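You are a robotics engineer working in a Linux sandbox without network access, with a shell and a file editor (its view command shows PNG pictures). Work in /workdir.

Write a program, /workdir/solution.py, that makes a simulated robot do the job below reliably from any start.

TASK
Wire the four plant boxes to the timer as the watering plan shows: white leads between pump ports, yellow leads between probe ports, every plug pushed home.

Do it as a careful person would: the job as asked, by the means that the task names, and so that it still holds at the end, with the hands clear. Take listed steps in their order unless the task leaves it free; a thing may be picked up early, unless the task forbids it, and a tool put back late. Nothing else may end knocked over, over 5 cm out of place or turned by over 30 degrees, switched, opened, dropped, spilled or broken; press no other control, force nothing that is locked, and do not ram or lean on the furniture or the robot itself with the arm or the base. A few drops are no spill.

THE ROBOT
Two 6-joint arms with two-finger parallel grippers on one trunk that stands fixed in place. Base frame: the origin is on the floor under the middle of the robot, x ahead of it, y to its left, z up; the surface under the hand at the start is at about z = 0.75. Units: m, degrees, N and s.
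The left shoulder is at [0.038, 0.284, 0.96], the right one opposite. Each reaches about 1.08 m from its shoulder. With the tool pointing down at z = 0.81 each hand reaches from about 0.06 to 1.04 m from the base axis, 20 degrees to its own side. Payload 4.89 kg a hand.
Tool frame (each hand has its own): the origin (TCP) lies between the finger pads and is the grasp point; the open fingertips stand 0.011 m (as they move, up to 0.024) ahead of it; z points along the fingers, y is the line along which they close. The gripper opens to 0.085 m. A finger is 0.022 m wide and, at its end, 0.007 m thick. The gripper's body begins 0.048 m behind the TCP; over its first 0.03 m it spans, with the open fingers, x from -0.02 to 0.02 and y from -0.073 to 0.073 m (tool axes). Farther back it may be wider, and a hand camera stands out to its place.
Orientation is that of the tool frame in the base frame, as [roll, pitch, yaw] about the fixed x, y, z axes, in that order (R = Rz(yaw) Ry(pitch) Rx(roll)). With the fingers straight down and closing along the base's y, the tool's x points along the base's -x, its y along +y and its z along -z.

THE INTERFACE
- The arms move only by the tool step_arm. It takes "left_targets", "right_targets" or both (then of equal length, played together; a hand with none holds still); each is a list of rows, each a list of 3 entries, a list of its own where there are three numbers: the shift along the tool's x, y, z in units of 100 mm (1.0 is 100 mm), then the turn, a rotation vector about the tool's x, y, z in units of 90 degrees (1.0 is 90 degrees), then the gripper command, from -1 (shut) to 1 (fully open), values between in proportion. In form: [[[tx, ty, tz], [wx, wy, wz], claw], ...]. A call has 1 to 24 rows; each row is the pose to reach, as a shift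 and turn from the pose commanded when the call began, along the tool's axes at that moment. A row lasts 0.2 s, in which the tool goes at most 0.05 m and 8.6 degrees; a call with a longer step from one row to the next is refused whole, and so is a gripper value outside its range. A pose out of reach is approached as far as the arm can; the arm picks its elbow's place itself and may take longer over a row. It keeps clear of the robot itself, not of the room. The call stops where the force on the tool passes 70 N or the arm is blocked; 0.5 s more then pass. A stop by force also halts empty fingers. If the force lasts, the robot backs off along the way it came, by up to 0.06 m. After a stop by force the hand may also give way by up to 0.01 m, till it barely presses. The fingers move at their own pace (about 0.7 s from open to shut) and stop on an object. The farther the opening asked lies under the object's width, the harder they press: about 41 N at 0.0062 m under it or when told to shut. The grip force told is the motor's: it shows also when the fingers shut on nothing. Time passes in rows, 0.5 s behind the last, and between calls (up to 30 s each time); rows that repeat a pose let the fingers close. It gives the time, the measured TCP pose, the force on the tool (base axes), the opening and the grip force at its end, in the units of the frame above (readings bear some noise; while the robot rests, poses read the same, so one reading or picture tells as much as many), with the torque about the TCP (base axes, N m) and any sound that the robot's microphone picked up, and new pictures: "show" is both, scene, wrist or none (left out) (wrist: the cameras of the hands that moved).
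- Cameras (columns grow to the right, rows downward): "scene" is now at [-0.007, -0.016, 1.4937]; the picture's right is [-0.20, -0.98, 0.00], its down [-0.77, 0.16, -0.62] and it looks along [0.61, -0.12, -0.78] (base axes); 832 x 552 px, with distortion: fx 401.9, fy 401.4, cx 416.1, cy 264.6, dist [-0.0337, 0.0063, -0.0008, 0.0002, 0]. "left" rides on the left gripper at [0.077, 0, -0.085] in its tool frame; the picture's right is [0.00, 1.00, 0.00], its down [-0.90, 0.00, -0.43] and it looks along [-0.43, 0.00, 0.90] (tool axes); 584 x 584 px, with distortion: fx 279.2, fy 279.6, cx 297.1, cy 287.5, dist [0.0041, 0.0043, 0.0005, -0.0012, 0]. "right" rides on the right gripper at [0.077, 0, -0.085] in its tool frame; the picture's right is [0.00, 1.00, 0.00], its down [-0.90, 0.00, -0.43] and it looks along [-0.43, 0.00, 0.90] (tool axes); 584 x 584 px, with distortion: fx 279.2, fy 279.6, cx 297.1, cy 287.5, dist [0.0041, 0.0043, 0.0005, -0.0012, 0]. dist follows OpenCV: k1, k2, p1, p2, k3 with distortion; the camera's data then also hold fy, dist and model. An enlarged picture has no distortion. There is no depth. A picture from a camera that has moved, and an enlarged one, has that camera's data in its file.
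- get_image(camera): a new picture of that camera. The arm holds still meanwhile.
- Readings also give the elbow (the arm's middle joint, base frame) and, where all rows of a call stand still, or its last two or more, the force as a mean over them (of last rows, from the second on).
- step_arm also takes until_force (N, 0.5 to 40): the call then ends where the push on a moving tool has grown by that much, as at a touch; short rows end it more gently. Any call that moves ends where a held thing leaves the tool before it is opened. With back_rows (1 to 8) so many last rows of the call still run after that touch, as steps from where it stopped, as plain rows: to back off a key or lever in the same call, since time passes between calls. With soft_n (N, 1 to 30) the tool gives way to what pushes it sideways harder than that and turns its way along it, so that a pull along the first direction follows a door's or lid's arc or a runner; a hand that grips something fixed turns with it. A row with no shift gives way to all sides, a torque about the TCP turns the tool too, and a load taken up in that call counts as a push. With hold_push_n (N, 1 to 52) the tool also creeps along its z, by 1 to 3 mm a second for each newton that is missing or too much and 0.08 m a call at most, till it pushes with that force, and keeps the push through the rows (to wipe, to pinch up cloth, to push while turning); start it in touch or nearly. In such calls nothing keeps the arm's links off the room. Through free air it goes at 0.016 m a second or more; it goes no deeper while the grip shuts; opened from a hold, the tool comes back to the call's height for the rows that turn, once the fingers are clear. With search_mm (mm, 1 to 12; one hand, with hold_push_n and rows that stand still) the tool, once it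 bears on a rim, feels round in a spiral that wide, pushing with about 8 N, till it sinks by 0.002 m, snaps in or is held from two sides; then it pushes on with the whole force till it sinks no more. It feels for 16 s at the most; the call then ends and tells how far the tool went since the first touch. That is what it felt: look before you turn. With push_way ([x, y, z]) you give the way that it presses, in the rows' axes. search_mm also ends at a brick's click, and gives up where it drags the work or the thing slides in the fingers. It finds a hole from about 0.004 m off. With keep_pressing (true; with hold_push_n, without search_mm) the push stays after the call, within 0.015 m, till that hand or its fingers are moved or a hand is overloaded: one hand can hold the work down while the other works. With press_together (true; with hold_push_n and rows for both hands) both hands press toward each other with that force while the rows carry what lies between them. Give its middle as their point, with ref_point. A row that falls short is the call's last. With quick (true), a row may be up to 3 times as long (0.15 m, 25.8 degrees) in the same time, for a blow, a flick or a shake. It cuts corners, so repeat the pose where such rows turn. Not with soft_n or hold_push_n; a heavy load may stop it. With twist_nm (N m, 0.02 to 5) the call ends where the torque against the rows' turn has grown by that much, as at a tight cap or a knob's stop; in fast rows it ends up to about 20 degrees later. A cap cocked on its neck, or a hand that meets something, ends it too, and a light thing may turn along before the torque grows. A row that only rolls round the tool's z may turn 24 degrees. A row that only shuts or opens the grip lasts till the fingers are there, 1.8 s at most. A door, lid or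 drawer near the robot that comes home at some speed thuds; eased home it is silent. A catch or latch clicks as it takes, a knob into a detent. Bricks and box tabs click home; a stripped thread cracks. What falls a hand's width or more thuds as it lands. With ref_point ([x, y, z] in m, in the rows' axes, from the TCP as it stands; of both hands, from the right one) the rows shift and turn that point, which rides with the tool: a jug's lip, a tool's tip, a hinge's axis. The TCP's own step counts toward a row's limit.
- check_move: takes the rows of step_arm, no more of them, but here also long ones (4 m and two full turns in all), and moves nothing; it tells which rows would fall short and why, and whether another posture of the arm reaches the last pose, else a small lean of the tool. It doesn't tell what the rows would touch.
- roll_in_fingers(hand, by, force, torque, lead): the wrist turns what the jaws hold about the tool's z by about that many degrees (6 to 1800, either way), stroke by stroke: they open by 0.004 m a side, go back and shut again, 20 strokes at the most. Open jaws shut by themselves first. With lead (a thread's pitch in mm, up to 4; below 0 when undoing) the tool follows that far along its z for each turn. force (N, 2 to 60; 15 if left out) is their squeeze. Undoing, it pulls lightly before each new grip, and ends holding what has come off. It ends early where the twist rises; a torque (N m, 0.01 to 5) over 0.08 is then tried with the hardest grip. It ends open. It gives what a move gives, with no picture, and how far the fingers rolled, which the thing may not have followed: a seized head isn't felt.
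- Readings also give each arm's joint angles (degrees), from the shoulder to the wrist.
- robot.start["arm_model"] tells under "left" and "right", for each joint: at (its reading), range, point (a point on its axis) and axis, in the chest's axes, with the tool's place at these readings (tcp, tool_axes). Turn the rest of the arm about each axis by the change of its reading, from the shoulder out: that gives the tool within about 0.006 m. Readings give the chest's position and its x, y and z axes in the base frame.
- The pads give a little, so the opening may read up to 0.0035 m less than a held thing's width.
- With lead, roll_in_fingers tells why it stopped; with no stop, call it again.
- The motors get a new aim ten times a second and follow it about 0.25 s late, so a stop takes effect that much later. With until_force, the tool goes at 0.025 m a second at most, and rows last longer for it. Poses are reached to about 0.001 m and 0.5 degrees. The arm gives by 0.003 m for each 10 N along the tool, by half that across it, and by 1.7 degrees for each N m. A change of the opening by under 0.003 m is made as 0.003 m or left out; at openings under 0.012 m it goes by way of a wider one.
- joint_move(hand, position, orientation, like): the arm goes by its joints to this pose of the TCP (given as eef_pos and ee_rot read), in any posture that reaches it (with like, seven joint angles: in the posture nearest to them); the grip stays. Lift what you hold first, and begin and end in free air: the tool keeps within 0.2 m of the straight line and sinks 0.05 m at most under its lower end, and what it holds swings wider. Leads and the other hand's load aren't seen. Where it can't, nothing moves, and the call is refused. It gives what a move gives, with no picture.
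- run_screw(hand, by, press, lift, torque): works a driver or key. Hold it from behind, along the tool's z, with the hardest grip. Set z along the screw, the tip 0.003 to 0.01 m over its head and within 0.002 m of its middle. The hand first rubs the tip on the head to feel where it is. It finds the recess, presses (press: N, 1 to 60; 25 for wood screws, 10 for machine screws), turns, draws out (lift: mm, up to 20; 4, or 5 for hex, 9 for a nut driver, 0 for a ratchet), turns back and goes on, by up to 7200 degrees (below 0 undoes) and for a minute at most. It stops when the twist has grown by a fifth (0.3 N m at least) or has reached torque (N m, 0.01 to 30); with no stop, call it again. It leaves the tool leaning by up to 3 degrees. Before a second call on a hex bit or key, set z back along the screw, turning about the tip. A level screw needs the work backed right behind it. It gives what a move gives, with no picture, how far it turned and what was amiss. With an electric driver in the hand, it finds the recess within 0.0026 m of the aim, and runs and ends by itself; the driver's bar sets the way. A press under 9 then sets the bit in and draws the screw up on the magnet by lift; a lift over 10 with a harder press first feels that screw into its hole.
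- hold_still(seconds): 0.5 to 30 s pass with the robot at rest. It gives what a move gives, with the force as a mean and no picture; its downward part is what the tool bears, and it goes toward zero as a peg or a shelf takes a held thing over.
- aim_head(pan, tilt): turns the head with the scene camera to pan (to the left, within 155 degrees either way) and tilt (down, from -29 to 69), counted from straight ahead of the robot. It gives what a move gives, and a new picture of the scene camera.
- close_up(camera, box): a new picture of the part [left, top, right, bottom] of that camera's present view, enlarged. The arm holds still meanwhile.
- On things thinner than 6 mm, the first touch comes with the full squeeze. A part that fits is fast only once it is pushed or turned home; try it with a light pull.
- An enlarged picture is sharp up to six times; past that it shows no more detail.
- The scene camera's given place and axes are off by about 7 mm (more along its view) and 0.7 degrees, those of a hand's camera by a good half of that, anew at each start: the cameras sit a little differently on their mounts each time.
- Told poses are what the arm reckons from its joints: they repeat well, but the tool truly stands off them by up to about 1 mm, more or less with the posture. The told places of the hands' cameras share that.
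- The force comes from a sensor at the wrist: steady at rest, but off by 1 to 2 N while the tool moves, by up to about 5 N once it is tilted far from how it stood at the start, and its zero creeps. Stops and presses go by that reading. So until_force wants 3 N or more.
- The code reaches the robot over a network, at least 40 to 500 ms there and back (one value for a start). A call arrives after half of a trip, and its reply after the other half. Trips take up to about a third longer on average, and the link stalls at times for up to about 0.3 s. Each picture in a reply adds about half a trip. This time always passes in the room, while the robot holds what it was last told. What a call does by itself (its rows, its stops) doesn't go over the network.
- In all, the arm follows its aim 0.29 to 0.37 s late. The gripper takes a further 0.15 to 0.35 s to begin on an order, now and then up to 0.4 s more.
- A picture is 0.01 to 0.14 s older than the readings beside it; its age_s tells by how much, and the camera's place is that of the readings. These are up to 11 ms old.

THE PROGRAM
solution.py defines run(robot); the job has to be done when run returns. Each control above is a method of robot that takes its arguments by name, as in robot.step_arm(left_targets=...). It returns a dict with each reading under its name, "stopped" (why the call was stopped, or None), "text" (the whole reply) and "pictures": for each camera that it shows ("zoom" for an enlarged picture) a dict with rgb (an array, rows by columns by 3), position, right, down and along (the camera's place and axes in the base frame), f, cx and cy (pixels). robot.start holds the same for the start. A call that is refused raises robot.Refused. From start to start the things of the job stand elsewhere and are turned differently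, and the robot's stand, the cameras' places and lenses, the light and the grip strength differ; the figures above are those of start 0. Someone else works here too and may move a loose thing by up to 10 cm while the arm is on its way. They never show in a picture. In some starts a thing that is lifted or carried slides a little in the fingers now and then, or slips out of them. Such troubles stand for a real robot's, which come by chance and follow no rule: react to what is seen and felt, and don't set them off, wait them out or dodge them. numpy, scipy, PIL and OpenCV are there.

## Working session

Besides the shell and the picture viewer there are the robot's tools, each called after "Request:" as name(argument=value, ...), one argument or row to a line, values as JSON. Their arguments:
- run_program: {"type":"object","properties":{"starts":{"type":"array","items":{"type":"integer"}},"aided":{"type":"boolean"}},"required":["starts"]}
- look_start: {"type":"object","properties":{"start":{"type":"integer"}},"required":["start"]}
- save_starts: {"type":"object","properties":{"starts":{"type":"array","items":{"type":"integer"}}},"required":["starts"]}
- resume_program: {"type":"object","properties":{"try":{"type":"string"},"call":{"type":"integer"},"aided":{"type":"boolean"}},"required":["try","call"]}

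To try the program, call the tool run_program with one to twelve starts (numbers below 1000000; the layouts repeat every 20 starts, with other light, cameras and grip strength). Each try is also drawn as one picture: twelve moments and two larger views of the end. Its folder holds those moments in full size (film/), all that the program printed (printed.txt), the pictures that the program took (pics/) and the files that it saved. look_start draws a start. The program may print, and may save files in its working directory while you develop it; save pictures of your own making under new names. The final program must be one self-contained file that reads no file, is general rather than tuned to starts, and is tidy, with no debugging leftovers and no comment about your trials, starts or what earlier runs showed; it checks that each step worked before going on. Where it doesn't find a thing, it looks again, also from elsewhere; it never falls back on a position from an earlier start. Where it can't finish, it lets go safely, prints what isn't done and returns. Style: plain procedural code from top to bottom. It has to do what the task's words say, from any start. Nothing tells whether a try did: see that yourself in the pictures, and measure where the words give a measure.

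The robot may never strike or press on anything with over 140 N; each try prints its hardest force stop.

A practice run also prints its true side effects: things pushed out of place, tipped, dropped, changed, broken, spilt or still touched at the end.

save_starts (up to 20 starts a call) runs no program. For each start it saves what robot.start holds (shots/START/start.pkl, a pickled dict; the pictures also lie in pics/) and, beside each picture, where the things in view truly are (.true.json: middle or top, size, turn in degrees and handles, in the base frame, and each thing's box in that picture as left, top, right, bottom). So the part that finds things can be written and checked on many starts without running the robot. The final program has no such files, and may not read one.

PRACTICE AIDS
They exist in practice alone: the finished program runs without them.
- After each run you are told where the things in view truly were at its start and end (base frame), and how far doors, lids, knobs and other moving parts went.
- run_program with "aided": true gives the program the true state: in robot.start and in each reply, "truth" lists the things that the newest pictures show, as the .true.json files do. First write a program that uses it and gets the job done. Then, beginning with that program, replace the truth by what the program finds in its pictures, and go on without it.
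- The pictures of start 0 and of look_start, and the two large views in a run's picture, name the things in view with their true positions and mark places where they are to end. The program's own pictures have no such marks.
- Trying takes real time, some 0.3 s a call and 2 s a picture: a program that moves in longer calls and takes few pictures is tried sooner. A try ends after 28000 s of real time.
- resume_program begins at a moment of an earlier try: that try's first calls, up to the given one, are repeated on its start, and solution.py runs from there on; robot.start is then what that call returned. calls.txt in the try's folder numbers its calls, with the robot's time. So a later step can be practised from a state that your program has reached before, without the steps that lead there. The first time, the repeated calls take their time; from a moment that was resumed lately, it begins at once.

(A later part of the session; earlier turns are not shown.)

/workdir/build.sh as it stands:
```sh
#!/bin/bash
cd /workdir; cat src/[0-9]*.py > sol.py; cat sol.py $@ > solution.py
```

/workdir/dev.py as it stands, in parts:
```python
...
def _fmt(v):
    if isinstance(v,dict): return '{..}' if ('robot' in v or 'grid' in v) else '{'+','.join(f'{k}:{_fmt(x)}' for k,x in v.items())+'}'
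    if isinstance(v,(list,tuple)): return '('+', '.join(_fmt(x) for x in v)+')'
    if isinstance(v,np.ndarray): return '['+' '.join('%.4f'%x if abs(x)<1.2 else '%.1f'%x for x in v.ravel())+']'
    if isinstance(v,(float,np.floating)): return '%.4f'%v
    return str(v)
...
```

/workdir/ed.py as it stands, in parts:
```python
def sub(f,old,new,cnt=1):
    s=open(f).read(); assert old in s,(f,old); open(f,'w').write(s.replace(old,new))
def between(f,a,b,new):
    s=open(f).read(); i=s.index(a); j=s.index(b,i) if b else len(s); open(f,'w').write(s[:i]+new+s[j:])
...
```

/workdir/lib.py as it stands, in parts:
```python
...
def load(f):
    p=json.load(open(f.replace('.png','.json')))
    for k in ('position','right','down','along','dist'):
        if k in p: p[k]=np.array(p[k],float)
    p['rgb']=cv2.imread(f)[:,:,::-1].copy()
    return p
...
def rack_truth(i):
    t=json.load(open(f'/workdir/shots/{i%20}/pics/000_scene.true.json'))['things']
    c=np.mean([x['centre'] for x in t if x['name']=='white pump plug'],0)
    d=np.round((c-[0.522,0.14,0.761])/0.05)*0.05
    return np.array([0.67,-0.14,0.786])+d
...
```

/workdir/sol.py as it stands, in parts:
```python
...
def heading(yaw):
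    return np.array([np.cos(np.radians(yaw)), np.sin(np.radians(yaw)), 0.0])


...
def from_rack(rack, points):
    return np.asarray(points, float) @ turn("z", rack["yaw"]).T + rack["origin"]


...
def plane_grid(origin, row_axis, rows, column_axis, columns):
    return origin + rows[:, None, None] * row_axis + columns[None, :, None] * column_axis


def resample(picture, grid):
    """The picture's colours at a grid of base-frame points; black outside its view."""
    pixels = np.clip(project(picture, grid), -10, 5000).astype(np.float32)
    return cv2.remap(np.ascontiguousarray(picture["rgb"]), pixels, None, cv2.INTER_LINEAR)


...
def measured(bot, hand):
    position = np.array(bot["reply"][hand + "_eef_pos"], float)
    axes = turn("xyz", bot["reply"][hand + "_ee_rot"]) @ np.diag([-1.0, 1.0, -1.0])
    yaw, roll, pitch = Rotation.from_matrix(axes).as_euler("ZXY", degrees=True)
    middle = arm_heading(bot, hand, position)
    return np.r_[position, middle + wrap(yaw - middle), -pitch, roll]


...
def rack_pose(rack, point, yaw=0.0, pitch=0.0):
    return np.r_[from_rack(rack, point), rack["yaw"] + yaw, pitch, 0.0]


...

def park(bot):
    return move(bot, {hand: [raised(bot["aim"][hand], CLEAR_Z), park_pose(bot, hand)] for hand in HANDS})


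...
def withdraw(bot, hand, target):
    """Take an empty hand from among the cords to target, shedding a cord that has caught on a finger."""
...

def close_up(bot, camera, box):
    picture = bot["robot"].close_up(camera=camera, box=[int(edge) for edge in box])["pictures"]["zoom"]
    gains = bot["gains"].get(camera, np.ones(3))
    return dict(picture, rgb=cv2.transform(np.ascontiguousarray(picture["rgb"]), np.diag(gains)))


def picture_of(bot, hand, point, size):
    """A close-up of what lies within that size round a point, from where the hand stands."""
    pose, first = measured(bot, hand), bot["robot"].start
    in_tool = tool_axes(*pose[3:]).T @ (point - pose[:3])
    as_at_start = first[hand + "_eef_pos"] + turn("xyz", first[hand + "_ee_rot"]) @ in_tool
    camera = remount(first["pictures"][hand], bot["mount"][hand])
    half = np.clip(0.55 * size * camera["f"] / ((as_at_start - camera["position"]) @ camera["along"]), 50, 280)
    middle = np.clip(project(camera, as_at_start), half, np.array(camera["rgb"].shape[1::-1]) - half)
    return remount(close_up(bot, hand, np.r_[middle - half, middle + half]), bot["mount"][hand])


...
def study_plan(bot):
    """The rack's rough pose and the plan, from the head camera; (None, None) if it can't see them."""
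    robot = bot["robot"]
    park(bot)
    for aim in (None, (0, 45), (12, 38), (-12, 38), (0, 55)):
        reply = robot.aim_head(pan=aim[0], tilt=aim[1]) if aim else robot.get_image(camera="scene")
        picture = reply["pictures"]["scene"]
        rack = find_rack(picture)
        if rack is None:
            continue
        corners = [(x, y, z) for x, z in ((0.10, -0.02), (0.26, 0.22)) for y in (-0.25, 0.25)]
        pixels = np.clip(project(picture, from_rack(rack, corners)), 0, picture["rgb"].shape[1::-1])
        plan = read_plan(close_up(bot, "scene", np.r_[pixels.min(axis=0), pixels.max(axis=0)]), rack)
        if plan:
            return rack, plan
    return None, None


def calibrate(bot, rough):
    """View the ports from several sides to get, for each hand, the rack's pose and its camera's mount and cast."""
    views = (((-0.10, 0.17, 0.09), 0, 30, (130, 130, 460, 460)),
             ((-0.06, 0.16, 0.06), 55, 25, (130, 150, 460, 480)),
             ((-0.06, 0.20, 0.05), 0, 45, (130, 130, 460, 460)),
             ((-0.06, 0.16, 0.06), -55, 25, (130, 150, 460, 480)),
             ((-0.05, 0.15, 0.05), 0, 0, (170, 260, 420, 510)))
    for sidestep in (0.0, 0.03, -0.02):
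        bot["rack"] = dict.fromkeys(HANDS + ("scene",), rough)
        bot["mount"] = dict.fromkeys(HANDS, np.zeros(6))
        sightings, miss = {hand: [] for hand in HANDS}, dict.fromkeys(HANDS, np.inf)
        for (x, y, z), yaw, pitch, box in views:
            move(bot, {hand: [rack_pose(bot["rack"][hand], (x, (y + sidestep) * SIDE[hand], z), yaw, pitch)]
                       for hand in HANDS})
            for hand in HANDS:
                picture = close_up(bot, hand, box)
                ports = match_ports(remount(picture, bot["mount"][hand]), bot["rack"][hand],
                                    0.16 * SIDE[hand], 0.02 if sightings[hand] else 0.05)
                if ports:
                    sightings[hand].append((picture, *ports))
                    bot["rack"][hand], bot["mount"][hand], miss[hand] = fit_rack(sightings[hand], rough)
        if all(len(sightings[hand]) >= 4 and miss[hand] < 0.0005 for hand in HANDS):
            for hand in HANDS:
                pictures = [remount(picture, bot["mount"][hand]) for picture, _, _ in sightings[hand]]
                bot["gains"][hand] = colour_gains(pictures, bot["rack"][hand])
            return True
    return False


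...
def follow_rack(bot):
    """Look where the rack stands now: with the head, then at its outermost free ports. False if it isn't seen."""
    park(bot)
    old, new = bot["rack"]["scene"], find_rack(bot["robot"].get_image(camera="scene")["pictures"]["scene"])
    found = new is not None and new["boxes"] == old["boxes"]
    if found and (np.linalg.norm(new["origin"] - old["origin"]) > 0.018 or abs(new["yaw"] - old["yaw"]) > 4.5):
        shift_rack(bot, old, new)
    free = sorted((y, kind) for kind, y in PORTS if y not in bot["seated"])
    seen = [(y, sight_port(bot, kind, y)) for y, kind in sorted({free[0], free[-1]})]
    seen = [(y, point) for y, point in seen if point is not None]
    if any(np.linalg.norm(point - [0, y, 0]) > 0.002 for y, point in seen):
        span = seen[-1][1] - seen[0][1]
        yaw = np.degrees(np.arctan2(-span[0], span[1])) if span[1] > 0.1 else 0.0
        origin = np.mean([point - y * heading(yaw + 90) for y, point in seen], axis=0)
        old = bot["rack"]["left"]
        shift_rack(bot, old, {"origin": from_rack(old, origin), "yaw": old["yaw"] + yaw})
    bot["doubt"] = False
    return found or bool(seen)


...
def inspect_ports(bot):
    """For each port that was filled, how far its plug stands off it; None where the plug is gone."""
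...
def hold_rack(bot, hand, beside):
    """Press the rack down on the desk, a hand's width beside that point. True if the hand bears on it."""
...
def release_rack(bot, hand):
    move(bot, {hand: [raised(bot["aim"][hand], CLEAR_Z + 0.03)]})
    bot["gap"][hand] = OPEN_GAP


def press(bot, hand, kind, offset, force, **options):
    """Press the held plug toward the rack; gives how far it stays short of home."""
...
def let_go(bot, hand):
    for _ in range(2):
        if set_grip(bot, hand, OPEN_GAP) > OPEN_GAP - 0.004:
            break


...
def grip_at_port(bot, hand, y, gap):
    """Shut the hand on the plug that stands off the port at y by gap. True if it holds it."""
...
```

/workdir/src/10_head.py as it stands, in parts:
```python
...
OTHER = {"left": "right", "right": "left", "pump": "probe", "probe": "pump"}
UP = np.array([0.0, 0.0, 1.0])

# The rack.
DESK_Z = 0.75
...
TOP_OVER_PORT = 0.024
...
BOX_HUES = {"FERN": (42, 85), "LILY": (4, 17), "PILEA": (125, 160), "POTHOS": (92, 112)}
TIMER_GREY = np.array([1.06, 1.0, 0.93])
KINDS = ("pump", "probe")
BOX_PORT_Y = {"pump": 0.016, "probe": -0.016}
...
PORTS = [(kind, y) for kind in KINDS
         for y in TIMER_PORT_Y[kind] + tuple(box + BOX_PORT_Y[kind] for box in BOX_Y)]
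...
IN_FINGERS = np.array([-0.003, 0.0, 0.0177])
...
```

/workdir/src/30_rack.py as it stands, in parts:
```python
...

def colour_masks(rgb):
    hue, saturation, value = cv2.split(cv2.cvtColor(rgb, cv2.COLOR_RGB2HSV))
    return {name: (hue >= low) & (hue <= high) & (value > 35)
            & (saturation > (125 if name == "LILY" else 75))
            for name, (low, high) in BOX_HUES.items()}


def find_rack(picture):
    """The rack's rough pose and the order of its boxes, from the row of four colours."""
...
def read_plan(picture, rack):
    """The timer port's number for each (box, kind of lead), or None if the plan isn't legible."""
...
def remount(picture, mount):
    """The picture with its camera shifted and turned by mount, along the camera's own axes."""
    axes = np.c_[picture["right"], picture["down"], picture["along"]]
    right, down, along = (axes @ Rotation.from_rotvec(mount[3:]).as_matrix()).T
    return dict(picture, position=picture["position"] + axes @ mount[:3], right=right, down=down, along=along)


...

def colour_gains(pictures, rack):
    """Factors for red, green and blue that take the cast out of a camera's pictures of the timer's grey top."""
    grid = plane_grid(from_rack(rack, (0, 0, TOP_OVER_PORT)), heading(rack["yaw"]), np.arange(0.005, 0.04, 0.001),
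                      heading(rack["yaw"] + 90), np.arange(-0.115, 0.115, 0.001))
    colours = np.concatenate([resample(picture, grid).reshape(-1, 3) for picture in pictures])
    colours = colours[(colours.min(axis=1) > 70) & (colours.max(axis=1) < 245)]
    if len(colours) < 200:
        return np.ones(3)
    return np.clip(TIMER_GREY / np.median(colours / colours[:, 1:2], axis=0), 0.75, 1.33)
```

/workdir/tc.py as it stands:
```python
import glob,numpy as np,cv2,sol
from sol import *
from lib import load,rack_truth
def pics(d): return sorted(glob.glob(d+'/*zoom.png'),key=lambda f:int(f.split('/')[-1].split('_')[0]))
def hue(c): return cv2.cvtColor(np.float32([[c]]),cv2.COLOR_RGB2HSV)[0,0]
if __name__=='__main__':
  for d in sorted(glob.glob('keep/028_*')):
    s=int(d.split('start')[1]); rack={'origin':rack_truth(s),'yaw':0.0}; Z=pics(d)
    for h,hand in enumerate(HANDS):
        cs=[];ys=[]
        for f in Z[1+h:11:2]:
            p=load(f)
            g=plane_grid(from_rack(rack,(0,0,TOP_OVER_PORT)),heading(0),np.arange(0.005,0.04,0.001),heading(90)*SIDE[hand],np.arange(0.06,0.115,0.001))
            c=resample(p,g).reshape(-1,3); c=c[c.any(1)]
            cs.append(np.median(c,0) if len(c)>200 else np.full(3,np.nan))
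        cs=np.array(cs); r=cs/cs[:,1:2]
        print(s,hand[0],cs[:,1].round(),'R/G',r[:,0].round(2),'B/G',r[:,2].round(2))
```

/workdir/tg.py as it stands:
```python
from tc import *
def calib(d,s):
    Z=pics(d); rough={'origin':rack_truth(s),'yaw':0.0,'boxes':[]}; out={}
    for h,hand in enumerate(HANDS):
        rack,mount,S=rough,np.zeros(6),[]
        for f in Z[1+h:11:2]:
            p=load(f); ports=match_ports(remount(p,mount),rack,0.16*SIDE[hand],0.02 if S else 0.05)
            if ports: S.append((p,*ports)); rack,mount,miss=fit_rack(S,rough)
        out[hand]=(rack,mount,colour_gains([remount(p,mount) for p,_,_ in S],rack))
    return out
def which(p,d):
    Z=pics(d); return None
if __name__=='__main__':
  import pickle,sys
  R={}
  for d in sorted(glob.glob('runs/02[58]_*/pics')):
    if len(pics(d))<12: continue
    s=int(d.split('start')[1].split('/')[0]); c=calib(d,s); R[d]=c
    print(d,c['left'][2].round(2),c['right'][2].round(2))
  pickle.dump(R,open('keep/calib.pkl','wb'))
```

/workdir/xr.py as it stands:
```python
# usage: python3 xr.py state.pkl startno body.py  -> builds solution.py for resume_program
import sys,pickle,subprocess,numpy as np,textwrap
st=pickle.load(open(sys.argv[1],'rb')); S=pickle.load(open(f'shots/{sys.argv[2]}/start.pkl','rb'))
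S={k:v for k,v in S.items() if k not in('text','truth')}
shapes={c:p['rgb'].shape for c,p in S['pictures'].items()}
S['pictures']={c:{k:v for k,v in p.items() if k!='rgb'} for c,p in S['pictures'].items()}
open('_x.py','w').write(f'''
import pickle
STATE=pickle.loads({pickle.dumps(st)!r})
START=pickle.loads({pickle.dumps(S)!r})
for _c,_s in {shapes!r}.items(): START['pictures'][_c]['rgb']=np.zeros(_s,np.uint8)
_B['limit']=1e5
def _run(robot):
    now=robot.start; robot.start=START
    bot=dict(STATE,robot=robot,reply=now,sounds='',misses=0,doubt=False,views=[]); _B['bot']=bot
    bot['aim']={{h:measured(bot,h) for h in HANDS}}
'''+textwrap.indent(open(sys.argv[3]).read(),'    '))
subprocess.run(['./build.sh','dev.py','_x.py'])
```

View /workdir/v/a.png

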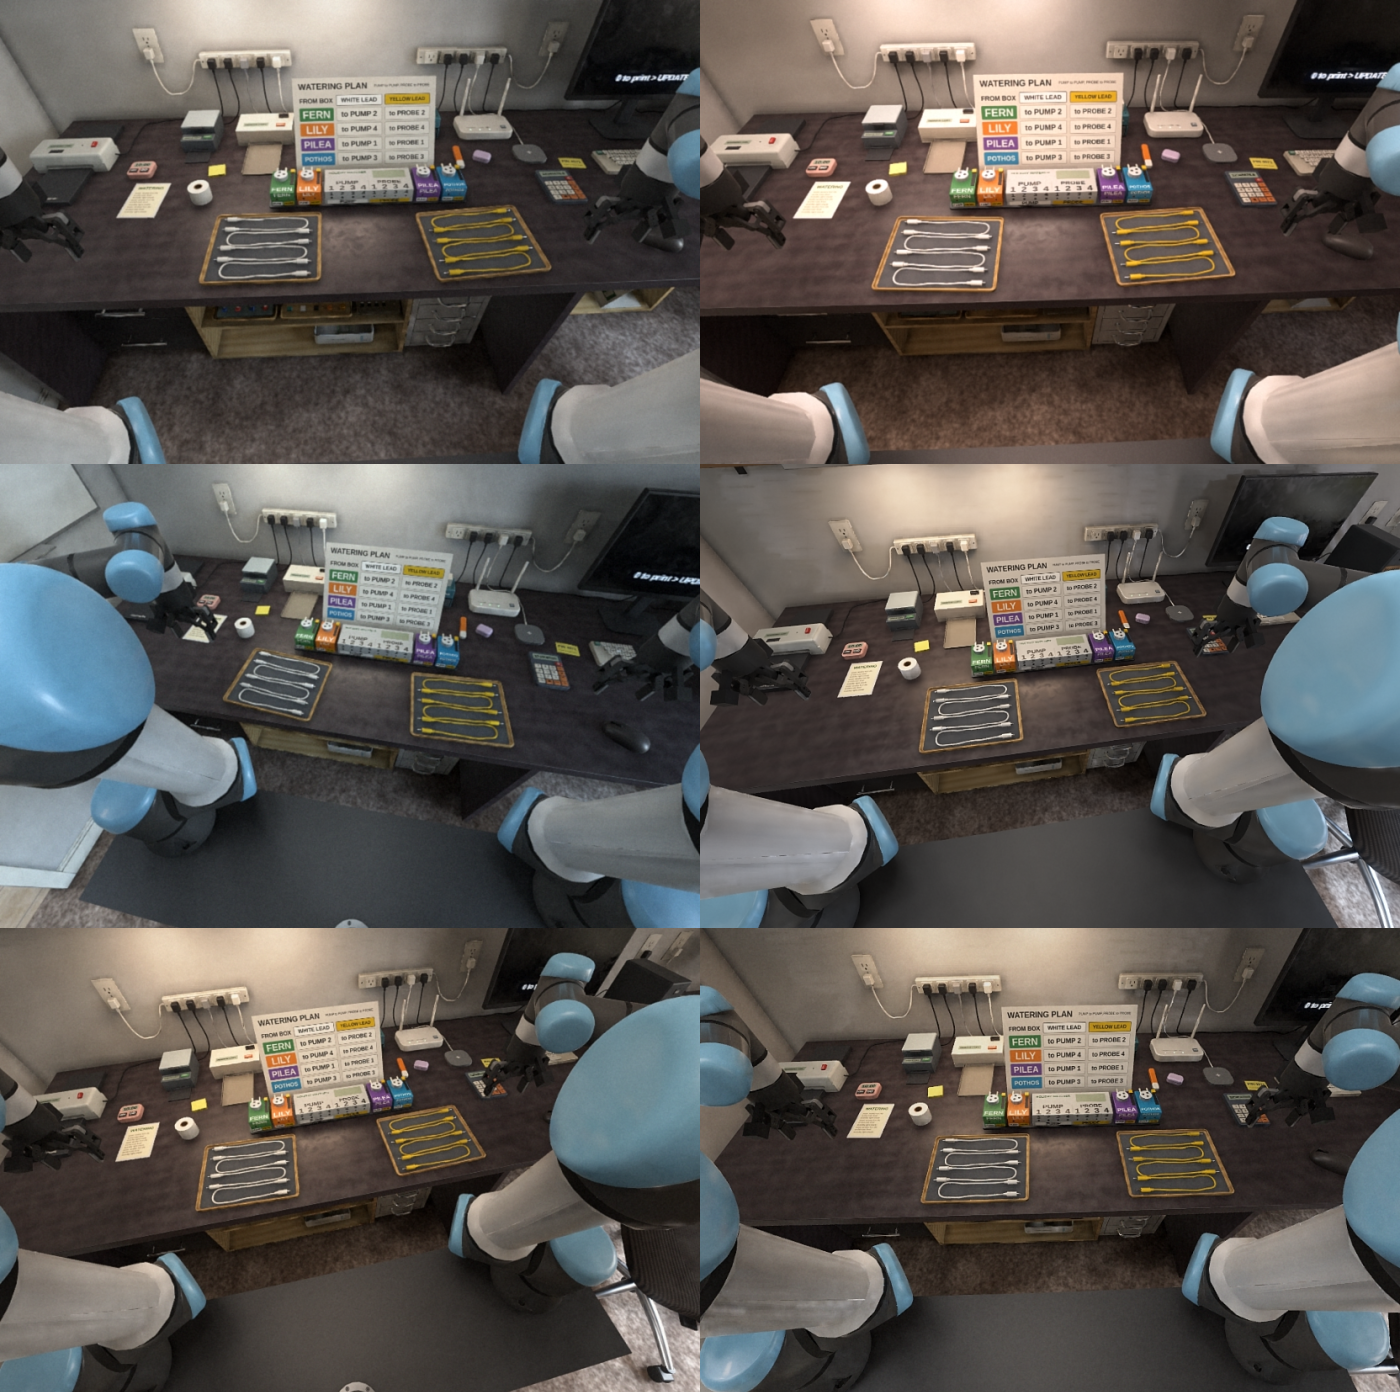

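```bash
cd /workdir && cat > _x.py <<'E'
from ed import *
sub('src/10_head.py','''TIMER_GREY = np.array([1.06, 1.0, 0.93])
''','')
sub('src/10_head.py','''UP = np.array([0.0, 0.0, 1.0])
''','''UP = np.array([0.0, 0.0, 1.0])
LAMPLIT_GREY = np.array([1.06, 1.0, 0.93])
''')
between('src/30_rack.py','def colour_gains',None,'''def timer_top(picture, rack):
    """The colours in which a picture shows the grey strip above the timer's ports."""
    return resample(picture, plane_grid(from_rack(rack, (0, 0, TOP_OVER_PORT)),
                                        heading(rack["yaw"]), np.arange(0.005, 0.04, 0.001),
                                        heading(rack["yaw"] + 90), np.arange(-0.115, 0.115, 0.001)))

''')
sub('src/30_rack.py','def colour_masks(rgb):','''def colour_gains(greys):
    """Factors for red, green and blue that take a camera's cast out of colours that are mostly grey or white."""
    colours = np.reshape(greys, (-1, 3))
    colours = colours[(colours.min(axis=1) > 80) & (colours.max(axis=1) < 245)]
    if len(colours) < 200:
        return np.ones(3)
    return np.clip(LAMPLIT_GREY / np.median(colours / colours[:, 1:2], axis=0), 0.75, 1.33)


def balanced(picture, gains):
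    return dict(picture, rgb=cv2.transform(np.ascontiguousarray(picture["rgb"]), np.diag(gains)))


def colour_masks(rgb):''')
between(M,'def close_up','def picture_of','''def head_picture(bot):
    picture = bot["robot"].get_image(camera="scene")["pictures"]["scene"]
    bot["gains"]["scene"] = colour_gains(picture["rgb"])
    return balanced(picture, bot["gains"]["scene"])


def close_up(bot, camera, box):
    reply = bot["robot"].close_up(camera=camera, box=[int(edge) for edge in box])
    return balanced(reply["pictures"]["zoom"], bot["gains"].get(camera, np.ones(3)))


''')
sub(S,'''    robot = bot["robot"]
    park(bot)
''','''    park(bot)
''')
sub(S,'''        reply = robot.aim_head(pan=aim[0], tilt=aim[1]) if aim else robot.get_image(camera="scene")
        picture = reply["pictures"]["scene"]
''','''        if aim:
            bot["robot"].aim_head(pan=aim[0], tilt=aim[1])
        picture = head_picture(bot)
''')
sub(S,'''find_rack(bot["robot"].get_image(camera="scene")["pictures"]["scene"])''','find_rack(head_picture(bot))')
sub(S,'''                pictures = [remount(picture, bot["mount"][hand]) for picture, _, _ in sightings[hand]]
                bot["gains"][hand] = colour_gains(pictures, bot["rack"][hand])
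''','''                bot["gains"][hand] = colour_gains([timer_top(remount(picture, bot["mount"][hand]), bot["rack"][hand])
                                                   for picture, _, _ in sightings[hand]])
''')
sub('tg.py','colour_gains([remount(p,mount) for p,_,_ in S],rack)','colour_gains([timer_top(remount(p,mount),rack) for p,_,_ in S])')
E
python _x.py; ./build.sh; awk 'length>120' sol.py; python tg.py
cat > _x.py <<'E'
from tc import *
casts=[(1,1),(1.15,0.9),(0.87,1.12),(1.15,1.12),(0.87,0.88),(1.25,0.82),(0.8,1.2)]
for d in sorted(glob.glob('runs/02[58]_*/pics')):
    s=int(d.split('start')[1].split('/')[0])
    S=sorted(glob.glob(d+'/*scene.png'),key=lambda f:int(f.split('/')[-1].split('_')[0]))
    sc=load(S[1]); z=load(pics(d)[0]); out=[]
    for r,g,b in [(r,1,b) for r,b in casts]+[(.6,.6,.6),(1.4,1.4,1.4)]:
        T=lambda p:balanced(p,[r,g,b]); G=colour_gains(T(sc)['rgb'])
        rack=find_rack(balanced(T(sc),G))
        if rack is None: out.append('NORACK'); continue
        plan=read_plan(balanced(T(z),G),rack)
        out.append('%2d/%d/%s'%(np.linalg.norm(rack['origin']-rack_truth(s))*1000,rack['yaw'],'NONE' if plan is None else 'ok' if list(plan.values())==[2,4,1,3]*2 else 'WRONG'))
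    print(s,*out)
E
python _x.py
```

```text
runs/025_start11/pics [1.01 1.   1.01] [1.01 1.   1.  ]
runs/025_start12/pics [0.99 1.   1.  ] [1.01 1.   0.99]
runs/025_start13/pics [0.99 1.   1.02] [0.98 1.   1.03]
runs/025_start32/pics [1.03 1.   0.97] [1.02 1.   1.06]
runs/025_start5/pics [1.02 1.   0.98] [1.04 1.   0.99]
runs/025_start9/pics [0.99 1.   0.99] [0.99 1.   0.99]
runs/028_start100/pics [0.88 1.   1.08] [1.   1.   0.99]
runs/028_start84/pics [0.95 1.   1.07] [0.96 1.   1.04]
runs/028_start85/pics [0.99 1.   1.01] [1. 1. 1.]
runs/028_start87/pics [1.03 1.   0.97] [1.   1.   0.99]
runs/028_start88/pics [0.97 1.   1.03] [1.01 1.   1.01]
runs/028_start91/pics [1.01 1.   1.  ] [0.98 1.   0.99]
runs/028_start92/pics [1.02 1.   1.02] [0.99 1.   1.03]
runs/028_start94/pics [1.01 1.   0.99] [1.02 1.   0.97]
runs/028_start95/pics [0.98 1.   0.97] [0.97 1.   0.98]
runs/028_start96/pics [1.05 1.   0.99] [0.99 1.   1.04]
runs/028_start98/pics [1. 1. 1.] [0.97 1.   1.01]
runs/028_start99/pics [1.04 1.   0.99] [1.01 1.   1.  ]
11 20/2/ok 22/0/ok 22/0/ok 22/0/ok 22/0/ok 20/2/ok 22/0/ok 22/0/ok 20/2/ok
12 18/-2/ok 18/-2/ok 19/0/ok 18/-2/ok 18/-2/ok 18/-2/ok 18/-2/ok 19/2/ok 18/-2/ok
13 15/0/ok 15/0/ok 15/0/ok 15/0/ok 15/0/ok 15/0/ok 15/0/ok 15/0/ok 15/0/ok
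32 11/0/ok 11/0/ok 11/0/ok 11/0/ok 11/0/ok 11/0/ok 11/0/ok 11/0/ok  8/0/ok
5 12/2/ok 12/2/ok 12/2/ok 12/2/ok 12/2/ok 12/2/ok 11/0/ok 11/0/ok 14/0/ok
9 10/0/ok 10/0/ok 10/0/ok 10/0/ok 10/0/ok 10/0/ok 10/0/ok 16/0/ok 10/0/ok
100 14/0/ok 14/0/ok 14/0/ok 14/0/ok 14/0/ok 14/0/ok 14/0/ok 14/0/ok  9/-2/ok
84 18/0/ok 18/0/ok 18/0/ok 18/0/ok 18/0/ok 18/0/ok 18/0/ok 22/0/ok 18/0/ok
85 22/0/ok 22/0/ok 22/0/ok 22/0/ok 22/0/ok 22/0/ok 22/0/ok 21/-2/ok 22/0/ok
87  5/0/ok  5/-2/ok  5/0/ok  5/0/ok  5/0/ok  5/0/ok  5/0/ok  5/0/ok  9/2/ok
88 18/0/ok 18/0/ok 18/2/ok 18/0/ok 18/0/ok 18/0/ok 18/0/ok 18/0/ok 18/0/ok
91 25/-2/ok 26/0/ok 24/2/ok 24/2/ok 26/0/ok 25/-2/ok 24/2/ok 32/-2/ok 26/0/ok
92 12/0/ok 12/0/ok 11/2/ok 11/2/ok 11/2/ok 12/0/ok 11/2/ok 11/2/ok 11/2/ok
94 23/2/ok 23/2/ok 23/2/ok 23/2/ok 23/2/ok 23/2/ok 23/2/ok 24/0/ok 23/2/ok
95  6/0/ok  6/0/ok  6/0/ok  6/0/ok  6/0/ok  6/0/ok  6/0/ok  6/0/ok 10/0/ok
96 10/0/ok 10/0/ok  7/2/ok 10/0/ok 10/0/ok 10/0/ok 10/0/ok 10/0/ok 10/0/ok
98 12/0/ok 12/0/ok 12/0/ok 12/0/ok 12/0/ok 12/0/ok 12/0/ok 12/0/ok 12/0/ok
99 15/2/ok 14/-2/ok 17/0/ok 14/-2/ok 15/2/ok 14/-2/ok 17/0/ok 17/0/ok 15/2/ok
```

```bash
cd /workdir && python - <<'E'
L=[l.split() for l in open('runs/028_start99/calls.txt')]
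out=[];t0=0
for l in L:
    if not l[0].isdigit(): print(l); continue
    t=float(l[1]); out.append((int(l[0]),'P' if l[3]=='close_up' else 'S' if l[3]=='get_image' else '%.1f'%(t-t0))); t0=t
s=''
for k,(n,x) in enumerate(out):
    if x=='P' and out[k+1][1]=='P': s+=f'\n[{n}] '
    s+=x+' '
print(s)
E
```

```text
2.9 S P 2.8 
[5] P P 2.2 
[8] P P 2.6 
[11] P P 2.5 
[14] P P 2.7 
[17] P P 3.1 
[20] P P 4.5 
[23] P P 4.2 P 1.8 P 1.1 2.5 P 2.0 2.4 1.4 25.3 5.6 19.8 5.2 5.8 3.5 3.3 1.5 1.6 1.7 1.1 1.2 8.7 3.9 
[49] P P 4.3 P 2.6 P 1.2 2.8 P 2.4 1.3 10.3 5.2 5.0 1.3 8.5 1.3 
[66] P P 2.4 
[69] P P 3.4 P 1.9 P 1.2 2.5 P 2.1 2.6 1.4 23.6 7.4 19.7 5.3 4.7 1.3 8.6 1.5 
[89] P P 3.5 P 1.7 P 1.2 2.7 P 2.5 1.3 10.2 5.4 4.1 1.3 8.6 1.4 
[106] P P 4.4 
[109] P P 3.3 P 2.6 P 1.2 2.5 P 2.1 2.3 1.8 18.0 12.8 18.4 5.2 4.8 1.3 8.6 3.5 
[129] P P 4.4 P 1.7 P 1.1 2.8 P 2.8 1.5 11.8 5.2 9.9 3.7 3.1 1.5 1.7 1.6 1.1 1.5 8.6 4.2 
[152] P P 3.1 
[155] P P 3.7 P 2.6 P 1.2 2.5 P 2.1 2.5 1.3 23.5 7.3 18.5 5.4 4.7 1.3 8.5 1.7 
[175] P P 4.2 P 1.7 P 1.1 2.7 P 2.8 1.2 12.3 5.3 11.0 1.3 8.6 3.3 
[192] P P 4.4 P 2.6 P 2.0 2.5 P 2.1 2.2 1.3 13.5 5.5 7.3 4.4 3.1 1.4 1.7 1.7 1.9 1.5 8.6 4.1 
[216] P P 3.5 P 2.5 P 1.2 2.5 P 2.4 1.9 18.3 5.5 4.9 1.2 8.8 4.2 
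[233] P P 3.6 P 1.7 P 1.1 2.5 P 2.1 2.5 1.2 13.3 5.2 4.9 1.3 8.6 1.4 
[251] P P 3.5 P 1.7 P 1.1 2.5 P 2.8 1.4 18.0 5.2 4.8 1.1 8.6 3.4 
[268] P P 3.3 P 2.6 P 2.0 2.6 P 2.8 1.3 9.5 5.4 9.7 4.7 3.2 1.5 1.6 1.7 1.9 1.7 8.6 4.5 
[291] P P 3.1 P 1.7 P 1.2 2.5 P 2.5 1.3 15.8 5.4 8.9 1.3 8.6 3.1 
[308] P P 3.4 P 1.8 P 1.1 2.6 P 2.1 2.1 1.8 9.4 5.3 4.3 4.0 3.1 1.5 1.6 1.7 1.0 1.8 8.6 4.4 
[332] P P 3.2 P 1.7 P 1.1 2.5 P 2.4 1.5 16.1 5.3 4.0 1.3 8.6 3.2 P 1.9 P 3.4 P 1.9 P 3.3 
```

Request:
save_starts(
  starts=[99],
)

```text
shots/99: start.pkl, pics/000_scene.true.json, pics/000_right.true.json, pics/000_left.true.json
```

```bash
cd /workdir && python - <<'E'
import pickle,numpy as np
C=pickle.load(open('keep/calib.pkl','rb'))['runs/028_start99/pics']
st=dict(rack={h:C[h][0] for h in C},mount={h:C[h][1] for h in C},gains={h:C[h][2] for h in C},leads={},seated={-0.227,-0.152},gap={'left':0.02,'right':0.0})
st['rack']['scene']=st['rack']['left']
pickle.dump(st,open('keep/st99.pkl','wb')); print(st)
E
cat > b1.py <<'E'
print(now['text'])
hand='right'
def look(tag):
    r=robot.get_image(camera=hand)
    print(tag,[(t['name'],t['centre'],t['yaw'],t['tilt']) for t in r['truth'] if 'plug' in t['name'] and t['centre'][0]>0.69],_fmt(measured(bot,hand)),r['right_ft_force'],r['right_moment'])
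look('after press')
let_go(bot,hand); look('let go')
withdraw(bot,hand,rack_pose(bot['rack'][hand],(-0.08,-0.227,0.2))); look('away')
inspect_ports(bot); look('insp')
grip_at_port(bot,hand,-0.227,0.001); look('gripped')
for f in (6,12):
    press(bot,hand,'pump',IN_FINGERS,f); look('pressed')
press(bot,hand,'pump',IN_FINGERS,2)
let_go(bot,hand); look('let go')
withdraw(bot,hand,rack_pose(bot['rack'][hand],(-0.08,-0.227,0.2))); look('away')
inspect_ports(bot); look('insp')
E
python xr.py keep/st99.pkl 99 b1.py
```

```text
{'rack': {'left': {'origin': array([0.7200737 , 0.06000635, 0.78556713]), 'yaw': np.float64(-0.12865079082204242), 'boxes': []}, 'right': {'origin': array([0.71999716, 0.05966337, 0.78581796]), 'yaw': np.float64(-0.19545119329326893), 'boxes': []}, 'scene': {'origin': array([0.7200737 , 0.06000635, 0.78556713]), 'yaw': np.float64(-0.12865079082204242), 'boxes': []}}, 'mount': {'left': array([-0.00196659, -0.00161015, -0.00112502,  0.00402654,  0.00198008,
        0.00270713]), 'right': array([-0.00109207,  0.00550038, -0.00522122, -0.0061577 ,  0.00190546,
       -0.00352086])}, 'gains': {'left': array([1.03549133, 1.        , 0.99340909]), 'right': array([1.00952381, 1.        , 0.99912162])}, 'leads': {}, 'seated': {-0.227, -0.152}, 'gap': {'left': 0.02, 'right': 0.0}}
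```

Request:
resume_program(
  try="028_start99",
  call=188,
  aided=true,
)

```text
start 99: the program crashed; ended at 604 s after 1 calls; force stops 0; side effects: wt pump lead b is still touched; picture: runs/030_start99/film.png
truly, at the start (base frame, m): white pump lead middle [0.501, 0.364, 0.758]; white pump plug middle [0.481, 0.248, 0.761], turned 180.0 degrees; white pump plug middle [0.519, 0.248, 0.761], turned 180.0 degrees; white pump lead middle [0.553, 0.329, 0.758]; white pump plug middle [0.534, 0.445, 0.761], turned 0.0 degrees; white pump plug middle [0.572, 0.445, 0.761], turned 0.0 degrees; white pump lead middle [0.605, 0.363, 0.758]; white pump plug middle [0.585, 0.247, 0.761], turned 180.0 degrees; white pump plug middle [0.623, 0.247, 0.761], turned 180.0 degrees; white pump lead middle [0.657, 0.328, 0.758]; white pump plug middle [0.638, 0.444, 0.761], turned 0.0 degrees; white pump plug middle [0.676, 0.444, 0.761], turned 0.0 degrees; yellow probe lead middle [0.494, -0.238, 0.758]; yellow probe plug middle [0.475, -0.119, 0.761], turned 0.0 degrees; yellow probe plug middle [0.513, -0.119, 0.761], turned 0.0 degrees; yellow probe lead middle [0.546, -0.203, 0.758]
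truly, at the end (base frame, m): white pump lead middle [0.627, -0.032, 0.776]; white pump plug middle [0.707, 0.104, 0.786], turned -89.0 degrees; white pump plug middle [0.705, -0.167, 0.786], turned -90.0 degrees; white pump lead middle [0.553, 0.329, 0.758]; white pump plug middle [0.534, 0.445, 0.761], turned 0.0 degrees; white pump plug middle [0.572, 0.445, 0.761], turned 0.0 degrees; white pump lead middle [0.614, 0.037, 0.769]; white pump plug middle [0.707, -0.092, 0.786], turned -91.0 degrees; white pump plug middle [0.707, 0.164, 0.786], turned -89.0 degrees; white pump lead middle [0.657, 0.328, 0.757]; white pump plug middle [0.638, 0.444, 0.761], turned 0.0 degrees; white pump plug middle [0.676, 0.444, 0.761], turned 0.0 degrees; yellow probe lead middle [0.634, 0.152, 0.774]; yellow probe plug middle [0.709, 0.015, 0.786], turned -91.0 degrees; yellow probe plug middle [0.709, 0.286, 0.786], turned -89.0 degrees; yellow probe lead middle [0.545, -0.203, 0.758]
time: 604.0
left_eef_pos: [0.4506, 0.5594, 1.0009]
left_ee_rot: [179.8, 0.1, 179.8]
left_ft_force: [-0.5, -1.1, 0.9]
left_mean force: [-0.51, -1.12, 0.96]
left_moment: [0.19, -0.06, -0.01]
left_finger_gap: 0.0203
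left_gripper_force: 0.1
left_joint angles: [-38.4, -10.3, 0.0, 120.5, 110.4, 90.1, -38.6]
left_elbow: [0.0051, 0.3669, 1.378]
right_eef_pos: [0.7022, -0.1672, 0.8045]
right_ee_rot: [179.8, -0.9, 179.8]
right_ft_force: [-0.3, 0.2, 0.6]
right_mean force: [-8.06, 0.3, 1.56]
right_moment: [0.01, 0.02, -0.01]
right_finger_gap: 0.0115
right_gripper_force: 37.2
right_joint angles: [10.2, 39.5, 0.0, 88.2, 126.8, 89.6, 10.3]
right_elbow: [0.325, -0.365, 1.2881]
right joints allow a turn about the tool's z of: [160.0, -180.0]
the right tool went since the first touch: [0.0055, 0.0001, 0.0002]
chest position: [0.0, 0.0001, 0.9599]
chest axes: [[1.0, 0.0, 0.0001], [0.0, 1.0, 0.0], [-0.0001, 0.0, 1.0]]
head pan, tilt: [8.3, 49.5]
heard: snap
stopped in row 5 (right hand): it sank and bears again, or is held from two sides; the commanded pose is now the measured one
Traceback (most recent call last):
  File "solution.py", line 1413, in run
    try: _run(_R(robot))
         ~~~~^^^^^^^^^^^
  File "solution.py", line 1436, in _run
    look('after press')
    ~~~~^^^^^^^^^^^^^^^
  File "solution.py", line 1435, in look
    print(tag,[(t['name'],t['centre'],t['yaw'],t['tilt']) for t in r['truth'] if 'plug' in t['name'] and t['centre'][0]>0.69],_fmt(measured(bot,hand)),r['right_ft_force'],r['right_moment'])
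                                                                                                                                                       ~^^^^^^^^^^^^^^^^^^
KeyError: 'right_ft_force'
```

```bash
cd /workdir && sed -i "s/,r\['right_ft_force'\],r\['right_moment'\])/,bot['reply']['right_ft_force'],bot['reply']['right_moment'])/" b1.py && python xr.py keep/st99.pkl 99 b1.py
```

```text
(no output)
```

Request:
resume_program(
  try="028_start99",
  call=188,
  aided=true,
)

```text
start 99: the program ran to its end; ended at 637 s after 22 calls; force stops 0; side effects: none; picture: runs/031_start99/film.png
truly, at the start (base frame, m): white pump lead middle [0.501, 0.364, 0.758]; white pump plug middle [0.481, 0.248, 0.761], turned 180.0 degrees; white pump plug middle [0.519, 0.248, 0.761], turned 180.0 degrees; white pump lead middle [0.553, 0.329, 0.758]; white pump plug middle [0.534, 0.445, 0.761], turned 0.0 degrees; white pump plug middle [0.572, 0.445, 0.761], turned 0.0 degrees; white pump lead middle [0.605, 0.363, 0.758]; white pump plug middle [0.585, 0.247, 0.761], turned 180.0 degrees; white pump plug middle [0.623, 0.247, 0.761], turned 180.0 degrees; white pump lead middle [0.657, 0.328, 0.758]; white pump plug middle [0.638, 0.444, 0.761], turned 0.0 degrees; white pump plug middle [0.676, 0.444, 0.761], turned 0.0 degrees; yellow probe lead middle [0.494, -0.238, 0.758]; yellow probe plug middle [0.475, -0.119, 0.761], turned 0.0 degrees; yellow probe plug middle [0.513, -0.119, 0.761], turned 0.0 degrees; yellow probe lead middle [0.546, -0.203, 0.758]
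truly, at the end (base frame, m): white pump lead middle [0.627, -0.032, 0.776]; white pump plug middle [0.707, 0.104, 0.786], turned -89.0 degrees; white pump plug middle [0.705, -0.167, 0.786], turned -90.0 degrees; white pump lead middle [0.553, 0.329, 0.758]; white pump plug middle [0.534, 0.445, 0.761], turned 0.0 degrees; white pump plug middle [0.572, 0.445, 0.761], turned 0.0 degrees; white pump lead middle [0.614, 0.037, 0.769]; white pump plug middle [0.707, -0.092, 0.786], turned -91.0 degrees; white pump plug middle [0.707, 0.164, 0.786], turned -89.0 degrees; white pump lead middle [0.657, 0.328, 0.757]; white pump plug middle [0.638, 0.444, 0.761], turned 0.0 degrees; white pump plug middle [0.676, 0.444, 0.761], turned 0.0 degrees; yellow probe lead middle [0.634, 0.151, 0.774]; yellow probe plug middle [0.709, 0.015, 0.786], turned -91.0 degrees; yellow probe plug middle [0.709, 0.286, 0.786], turned -89.0 degrees; yellow probe lead middle [0.545, -0.203, 0.758]
```

```bash
cd /workdir && sed -n '25,100p' runs/031_start99/printed.txt | sed 's/white pump plug/W/g; s/yellow probe plug/Y/g' | cut -c1-330
```

```text
heard: snap
stopped in row 5 (right hand): it sank and bears again, or is held from two sides; the commanded pose is now the measured one
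after press [('W', [0.707, 0.104, 0.786], -89.0, 90), ('W', [0.705, -0.167, 0.786], -90.0, 90), ('W', [0.707, -0.092, 0.786], -91.0, 90), ('W', [0.707, 0.164, 0.786], -89.0, 90), ('Y', [0.709, 0.015, 0.786], -91.0, 90), ('Y', [0.709, 0.286, 0.786], -89.0, 90)] [0.7022 -0.1672 0.8045 -0.2031 -0.9000 0.2000] [-0.3, 0.2, 0.6] [0.01
let go [('W', [0.707, 0.104, 0.786], -89.0, 90), ('W', [0.705, -0.167, 0.786], -90.0, 90), ('W', [0.707, -0.092, 0.786], -91.0, 90), ('W', [0.707, 0.164, 0.786], -89.0, 90), ('Y', [0.709, 0.015, 0.786], -91.0, 90), ('Y', [0.709, 0.286, 0.786], -89.0, 90)] [0.7022 -0.1672 0.8045 -0.2031 -0.9000 0.2000] [0.0, -0.2, 0.7] [0.01, -0.
      mv 614.1 right {'until_force': 6} [0.6392 -0.1667 0.9862 -0.1993 -0.2000 -0.2000] [0.2, -0.9, 0.2] 0.0203 0.2   
614 c4  withdraw right -> True
away [('W', [0.707, 0.104, 0.786], -89.0, 90), ('W', [0.705, -0.167, 0.786], -90.0, 90), ('W', [0.707, -0.092, 0.786], -91.0, 90), ('W', [0.707, 0.164, 0.786], -89.0, 90), ('Y', [0.709, 0.015, 0.786], -91.0, 90), ('Y', [0.709, 0.286, 0.786], -89.0, 90)] [0.6392 -0.1667 0.9862 -0.1993 -0.2000 -0.2000] [0.2, -0.9, 0.2] [0.09, 0.03
614 c5  inspect_ports  -> {}
insp [('W', [0.707, 0.104, 0.786], -89.0, 90), ('W', [0.705, -0.167, 0.786], -90.0, 90), ('W', [0.707, -0.092, 0.786], -91.0, 90), ('W', [0.707, 0.164, 0.786], -89.0, 90), ('Y', [0.709, 0.015, 0.786], -91.0, 90), ('Y', [0.709, 0.286, 0.786], -89.0, 90)] [0.6392 -0.1667 0.9862 -0.1993 -0.2000 -0.2000] [0.2, -0.9, 0.2] [0.09, 0.03
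      mv 619.5 right {'until_force': 5} [0.7024 -0.1671 0.8032 -0.2000 -0.0000 -0.2000] [0.3, -0.6, 1.0] 0.0203 0.0   
gripped [('W', [0.707, 0.104, 0.786], -89.0, 90), ('W', [0.705, -0.167, 0.786], -90.0, 90), ('W', [0.707, -0.092, 0.786], -91.0, 90), ('W', [0.707, 0.164, 0.786], -89.0, 90), ('Y', [0.709, 0.015, 0.786], -91.0, 90), ('Y', [0.709, 0.286, 0.786], -89.0, 90)] [0.7024 -0.1671 0.8034 -0.2000 -0.0000 -0.2000] [0.3, -0.2, 1.1] [0.06, 0
      mv 622.5 right {'hold_push_n': 6} [0.7026 -0.1670 0.8035 -0.1984 -0.3000 -0.3000] [-6.1, -1.8, 2.5] 0.0115 36.5   
622 c11  press right -> 0.0007
pressed [('W', [0.707, 0.104, 0.786], -89.0, 90), ('W', [0.705, -0.167, 0.786], -90.0, 89), ('W', [0.707, -0.092, 0.786], -91.0, 90), ('W', [0.707, 0.164, 0.786], -89.0, 90), ('Y', [0.709, 0.015, 0.786], -91.0, 90), ('Y', [0.709, 0.286, 0.786], -89.0, 90)] [0.7026 -0.1670 0.8035 -0.1984 -0.3000 -0.3000] [-6.1, -1.8, 2.5] [0.03, 
      mv 624.3 right {'hold_push_n': 12} [0.7028 -0.1671 0.8036 -0.1983 -0.5000 -0.2000] [-11.9, -0.6, 3.9] 0.0115 37.1   
624 c13  press right -> 0.0006
pressed [('W', [0.707, 0.104, 0.786], -89.0, 90), ('W', [0.705, -0.167, 0.786], -90.0, 89), ('W', [0.707, -0.092, 0.786], -91.0, 90), ('W', [0.707, 0.164, 0.786], -89.0, 90), ('Y', [0.709, 0.015, 0.786], -91.0, 90), ('Y', [0.709, 0.286, 0.786], -89.0, 90)] [0.7028 -0.1671 0.8036 -0.1983 -0.5000 -0.2000] [-11.9, -0.6, 3.9] [0.04,
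      mv 626.0 right {'hold_push_n': 2} [0.7027 -0.1672 0.8035 -0.0995 -0.3000 -0.1000] [-2.1, 1.6, -0.5] 0.0115 36.8   
626 c15  press right -> 0.0006
let go [('W', [0.707, 0.104, 0.786], -89.0, 90), ('W', [0.705, -0.167, 0.786], -90.0, 90), ('W', [0.707, -0.092, 0.786], -91.0, 90), ('W', [0.707, 0.164, 0.786], -89.0, 90), ('Y', [0.709, 0.015, 0.786], -91.0, 90), ('Y', [0.709, 0.286, 0.786], -89.0, 90)] [0.7037 -0.1681 0.8049 -0.1000 0.3000 0.0000] [0.3, -0.2, 0.6] [0.01, 0.06
      mv 636.0 right {'until_force': 6} [0.6390 -0.1676 0.9860 -0.1000 0.2000 0.0000] [0.3, 0.0, 0.1] 0.0203 0.0   
636 c18  withdraw right -> True
away [('W', [0.707, 0.104, 0.786], -89.0, 90), ('W', [0.705, -0.167, 0.786], -90.0, 90), ('W', [0.707, -0.092, 0.786], -91.0, 90), ('W', [0.707, 0.164, 0.786], -89.0, 90), ('Y', [0.709, 0.015, 0.786], -91.0, 90), ('Y', [0.709, 0.286, 0.786], -89.0, 90)] [0.6390 -0.1676 0.9860 -0.1000 0.2000 0.0000] [0.3, 0.0, 0.1] [-0.02, 0.03, 
636 c19  inspect_ports  -> {}
insp [('W', [0.707, 0.104, 0.786], -89.0, 90), ('W', [0.705, -0.167, 0.786], -90.0, 90), ('W', [0.707, -0.092, 0.786], -91.0, 90), ('W', [0.707, 0.164, 0.786], -89.0, 90), ('Y', [0.709, 0.015, 0.786], -91.0, 90), ('Y', [0.709, 0.286, 0.786], -89.0, 90)] [0.6390 -0.1676 0.9860 -0.1000 0.2000 0.0000] [0.3, 0.0, 0.1] [-0.02, 0.03, 
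rack now {origin:[0.7345 0.0557 0.7860],yaw:2.0000,boxes:(FERN, LILY, PILEA, POTHOS)}
real 49.81581139564514
                                                                                                                                                                                                                                                                                                                                          
```

```bash
cd /workdir && cat > b1.py <<'E'
hand='right'
Y=[y for k,y in PORTS if abs(y+0.227)<1e-6 or abs(y+0.152)<1e-6]; bot['seated']=set(Y)
def look(tag):
    r=robot.get_image(camera=hand)
    print(tag,[(t['centre'],t['yaw'],t['tilt']) for t in r['truth'] if 'plug' in t['name'] and t['centre'][0]>0.69 and t['centre'][1]<0],_fmt(measured(bot,hand)),bot['reply']['right_ft_force'],bot['reply']['right_moment'])
look('after press')
press(bot,hand,'pump',IN_FINGERS,14); look('pressed')
press(bot,hand,'pump',IN_FINGERS,2); look('pressed')
hold_rack(bot,'left',measured(bot,hand)[:3])
for f in (18,25):
    press(bot,hand,'pump',IN_FINGERS,f); look('pressed')
press(bot,hand,'pump',IN_FINGERS,2); release_rack(bot,'left')
let_go(bot,hand); look('let go')
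withdraw(bot,hand,rack_pose(bot['rack'][hand],(-0.08,-0.227,0.2)))
inspect_ports(bot); look('insp')
E
python xr.py keep/st99.pkl 99 b1.py
```

```text
(no output)
```

Request:
resume_program(
  try="028_start99",
  call=188,
  aided=true,
)

```text
start 99: the program ran to its end; ended at 638 s after 22 calls; force stops 0; side effects: none; picture: runs/032_start99/film.png
truly, at the start (base frame, m): white pump lead middle [0.501, 0.364, 0.758]; white pump plug middle [0.481, 0.248, 0.761], turned 180.0 degrees; white pump plug middle [0.519, 0.248, 0.761], turned 180.0 degrees; white pump lead middle [0.553, 0.329, 0.758]; white pump plug middle [0.534, 0.445, 0.761], turned 0.0 degrees; white pump plug middle [0.572, 0.445, 0.761], turned 0.0 degrees; white pump lead middle [0.605, 0.363, 0.758]; white pump plug middle [0.585, 0.247, 0.761], turned 180.0 degrees; white pump plug middle [0.623, 0.247, 0.761], turned 180.0 degrees; white pump lead middle [0.657, 0.328, 0.758]; white pump plug middle [0.638, 0.444, 0.761], turned 0.0 degrees; white pump plug middle [0.676, 0.444, 0.761], turned 0.0 degrees; yellow probe lead middle [0.494, -0.238, 0.758]; yellow probe plug middle [0.475, -0.119, 0.761], turned 0.0 degrees; yellow probe plug middle [0.513, -0.119, 0.761], turned 0.0 degrees; yellow probe lead middle [0.546, -0.203, 0.758]
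truly, at the end (base frame, m): white pump lead middle [0.628, -0.032, 0.776]; white pump plug middle [0.707, 0.104, 0.786], turned -89.0 degrees; white pump plug middle [0.707, -0.167, 0.786], turned -90.0 degrees; white pump lead middle [0.553, 0.329, 0.758]; white pump plug middle [0.534, 0.445, 0.761], turned 0.0 degrees; white pump plug middle [0.572, 0.445, 0.761], turned 0.0 degrees; white pump lead middle [0.613, 0.037, 0.769]; white pump plug middle [0.707, -0.092, 0.786], turned -91.0 degrees; white pump plug middle [0.707, 0.164, 0.786], turned -89.0 degrees; white pump lead middle [0.657, 0.328, 0.757]; white pump plug middle [0.638, 0.444, 0.761], turned 0.0 degrees; white pump plug middle [0.676, 0.444, 0.761], turned 0.0 degrees; yellow probe lead middle [0.634, 0.151, 0.774]; yellow probe plug middle [0.709, 0.015, 0.786], turned -91.0 degrees; yellow probe plug middle [0.709, 0.286, 0.786], turned -89.0 degrees; yellow probe lead middle [0.545, -0.203, 0.758]
```

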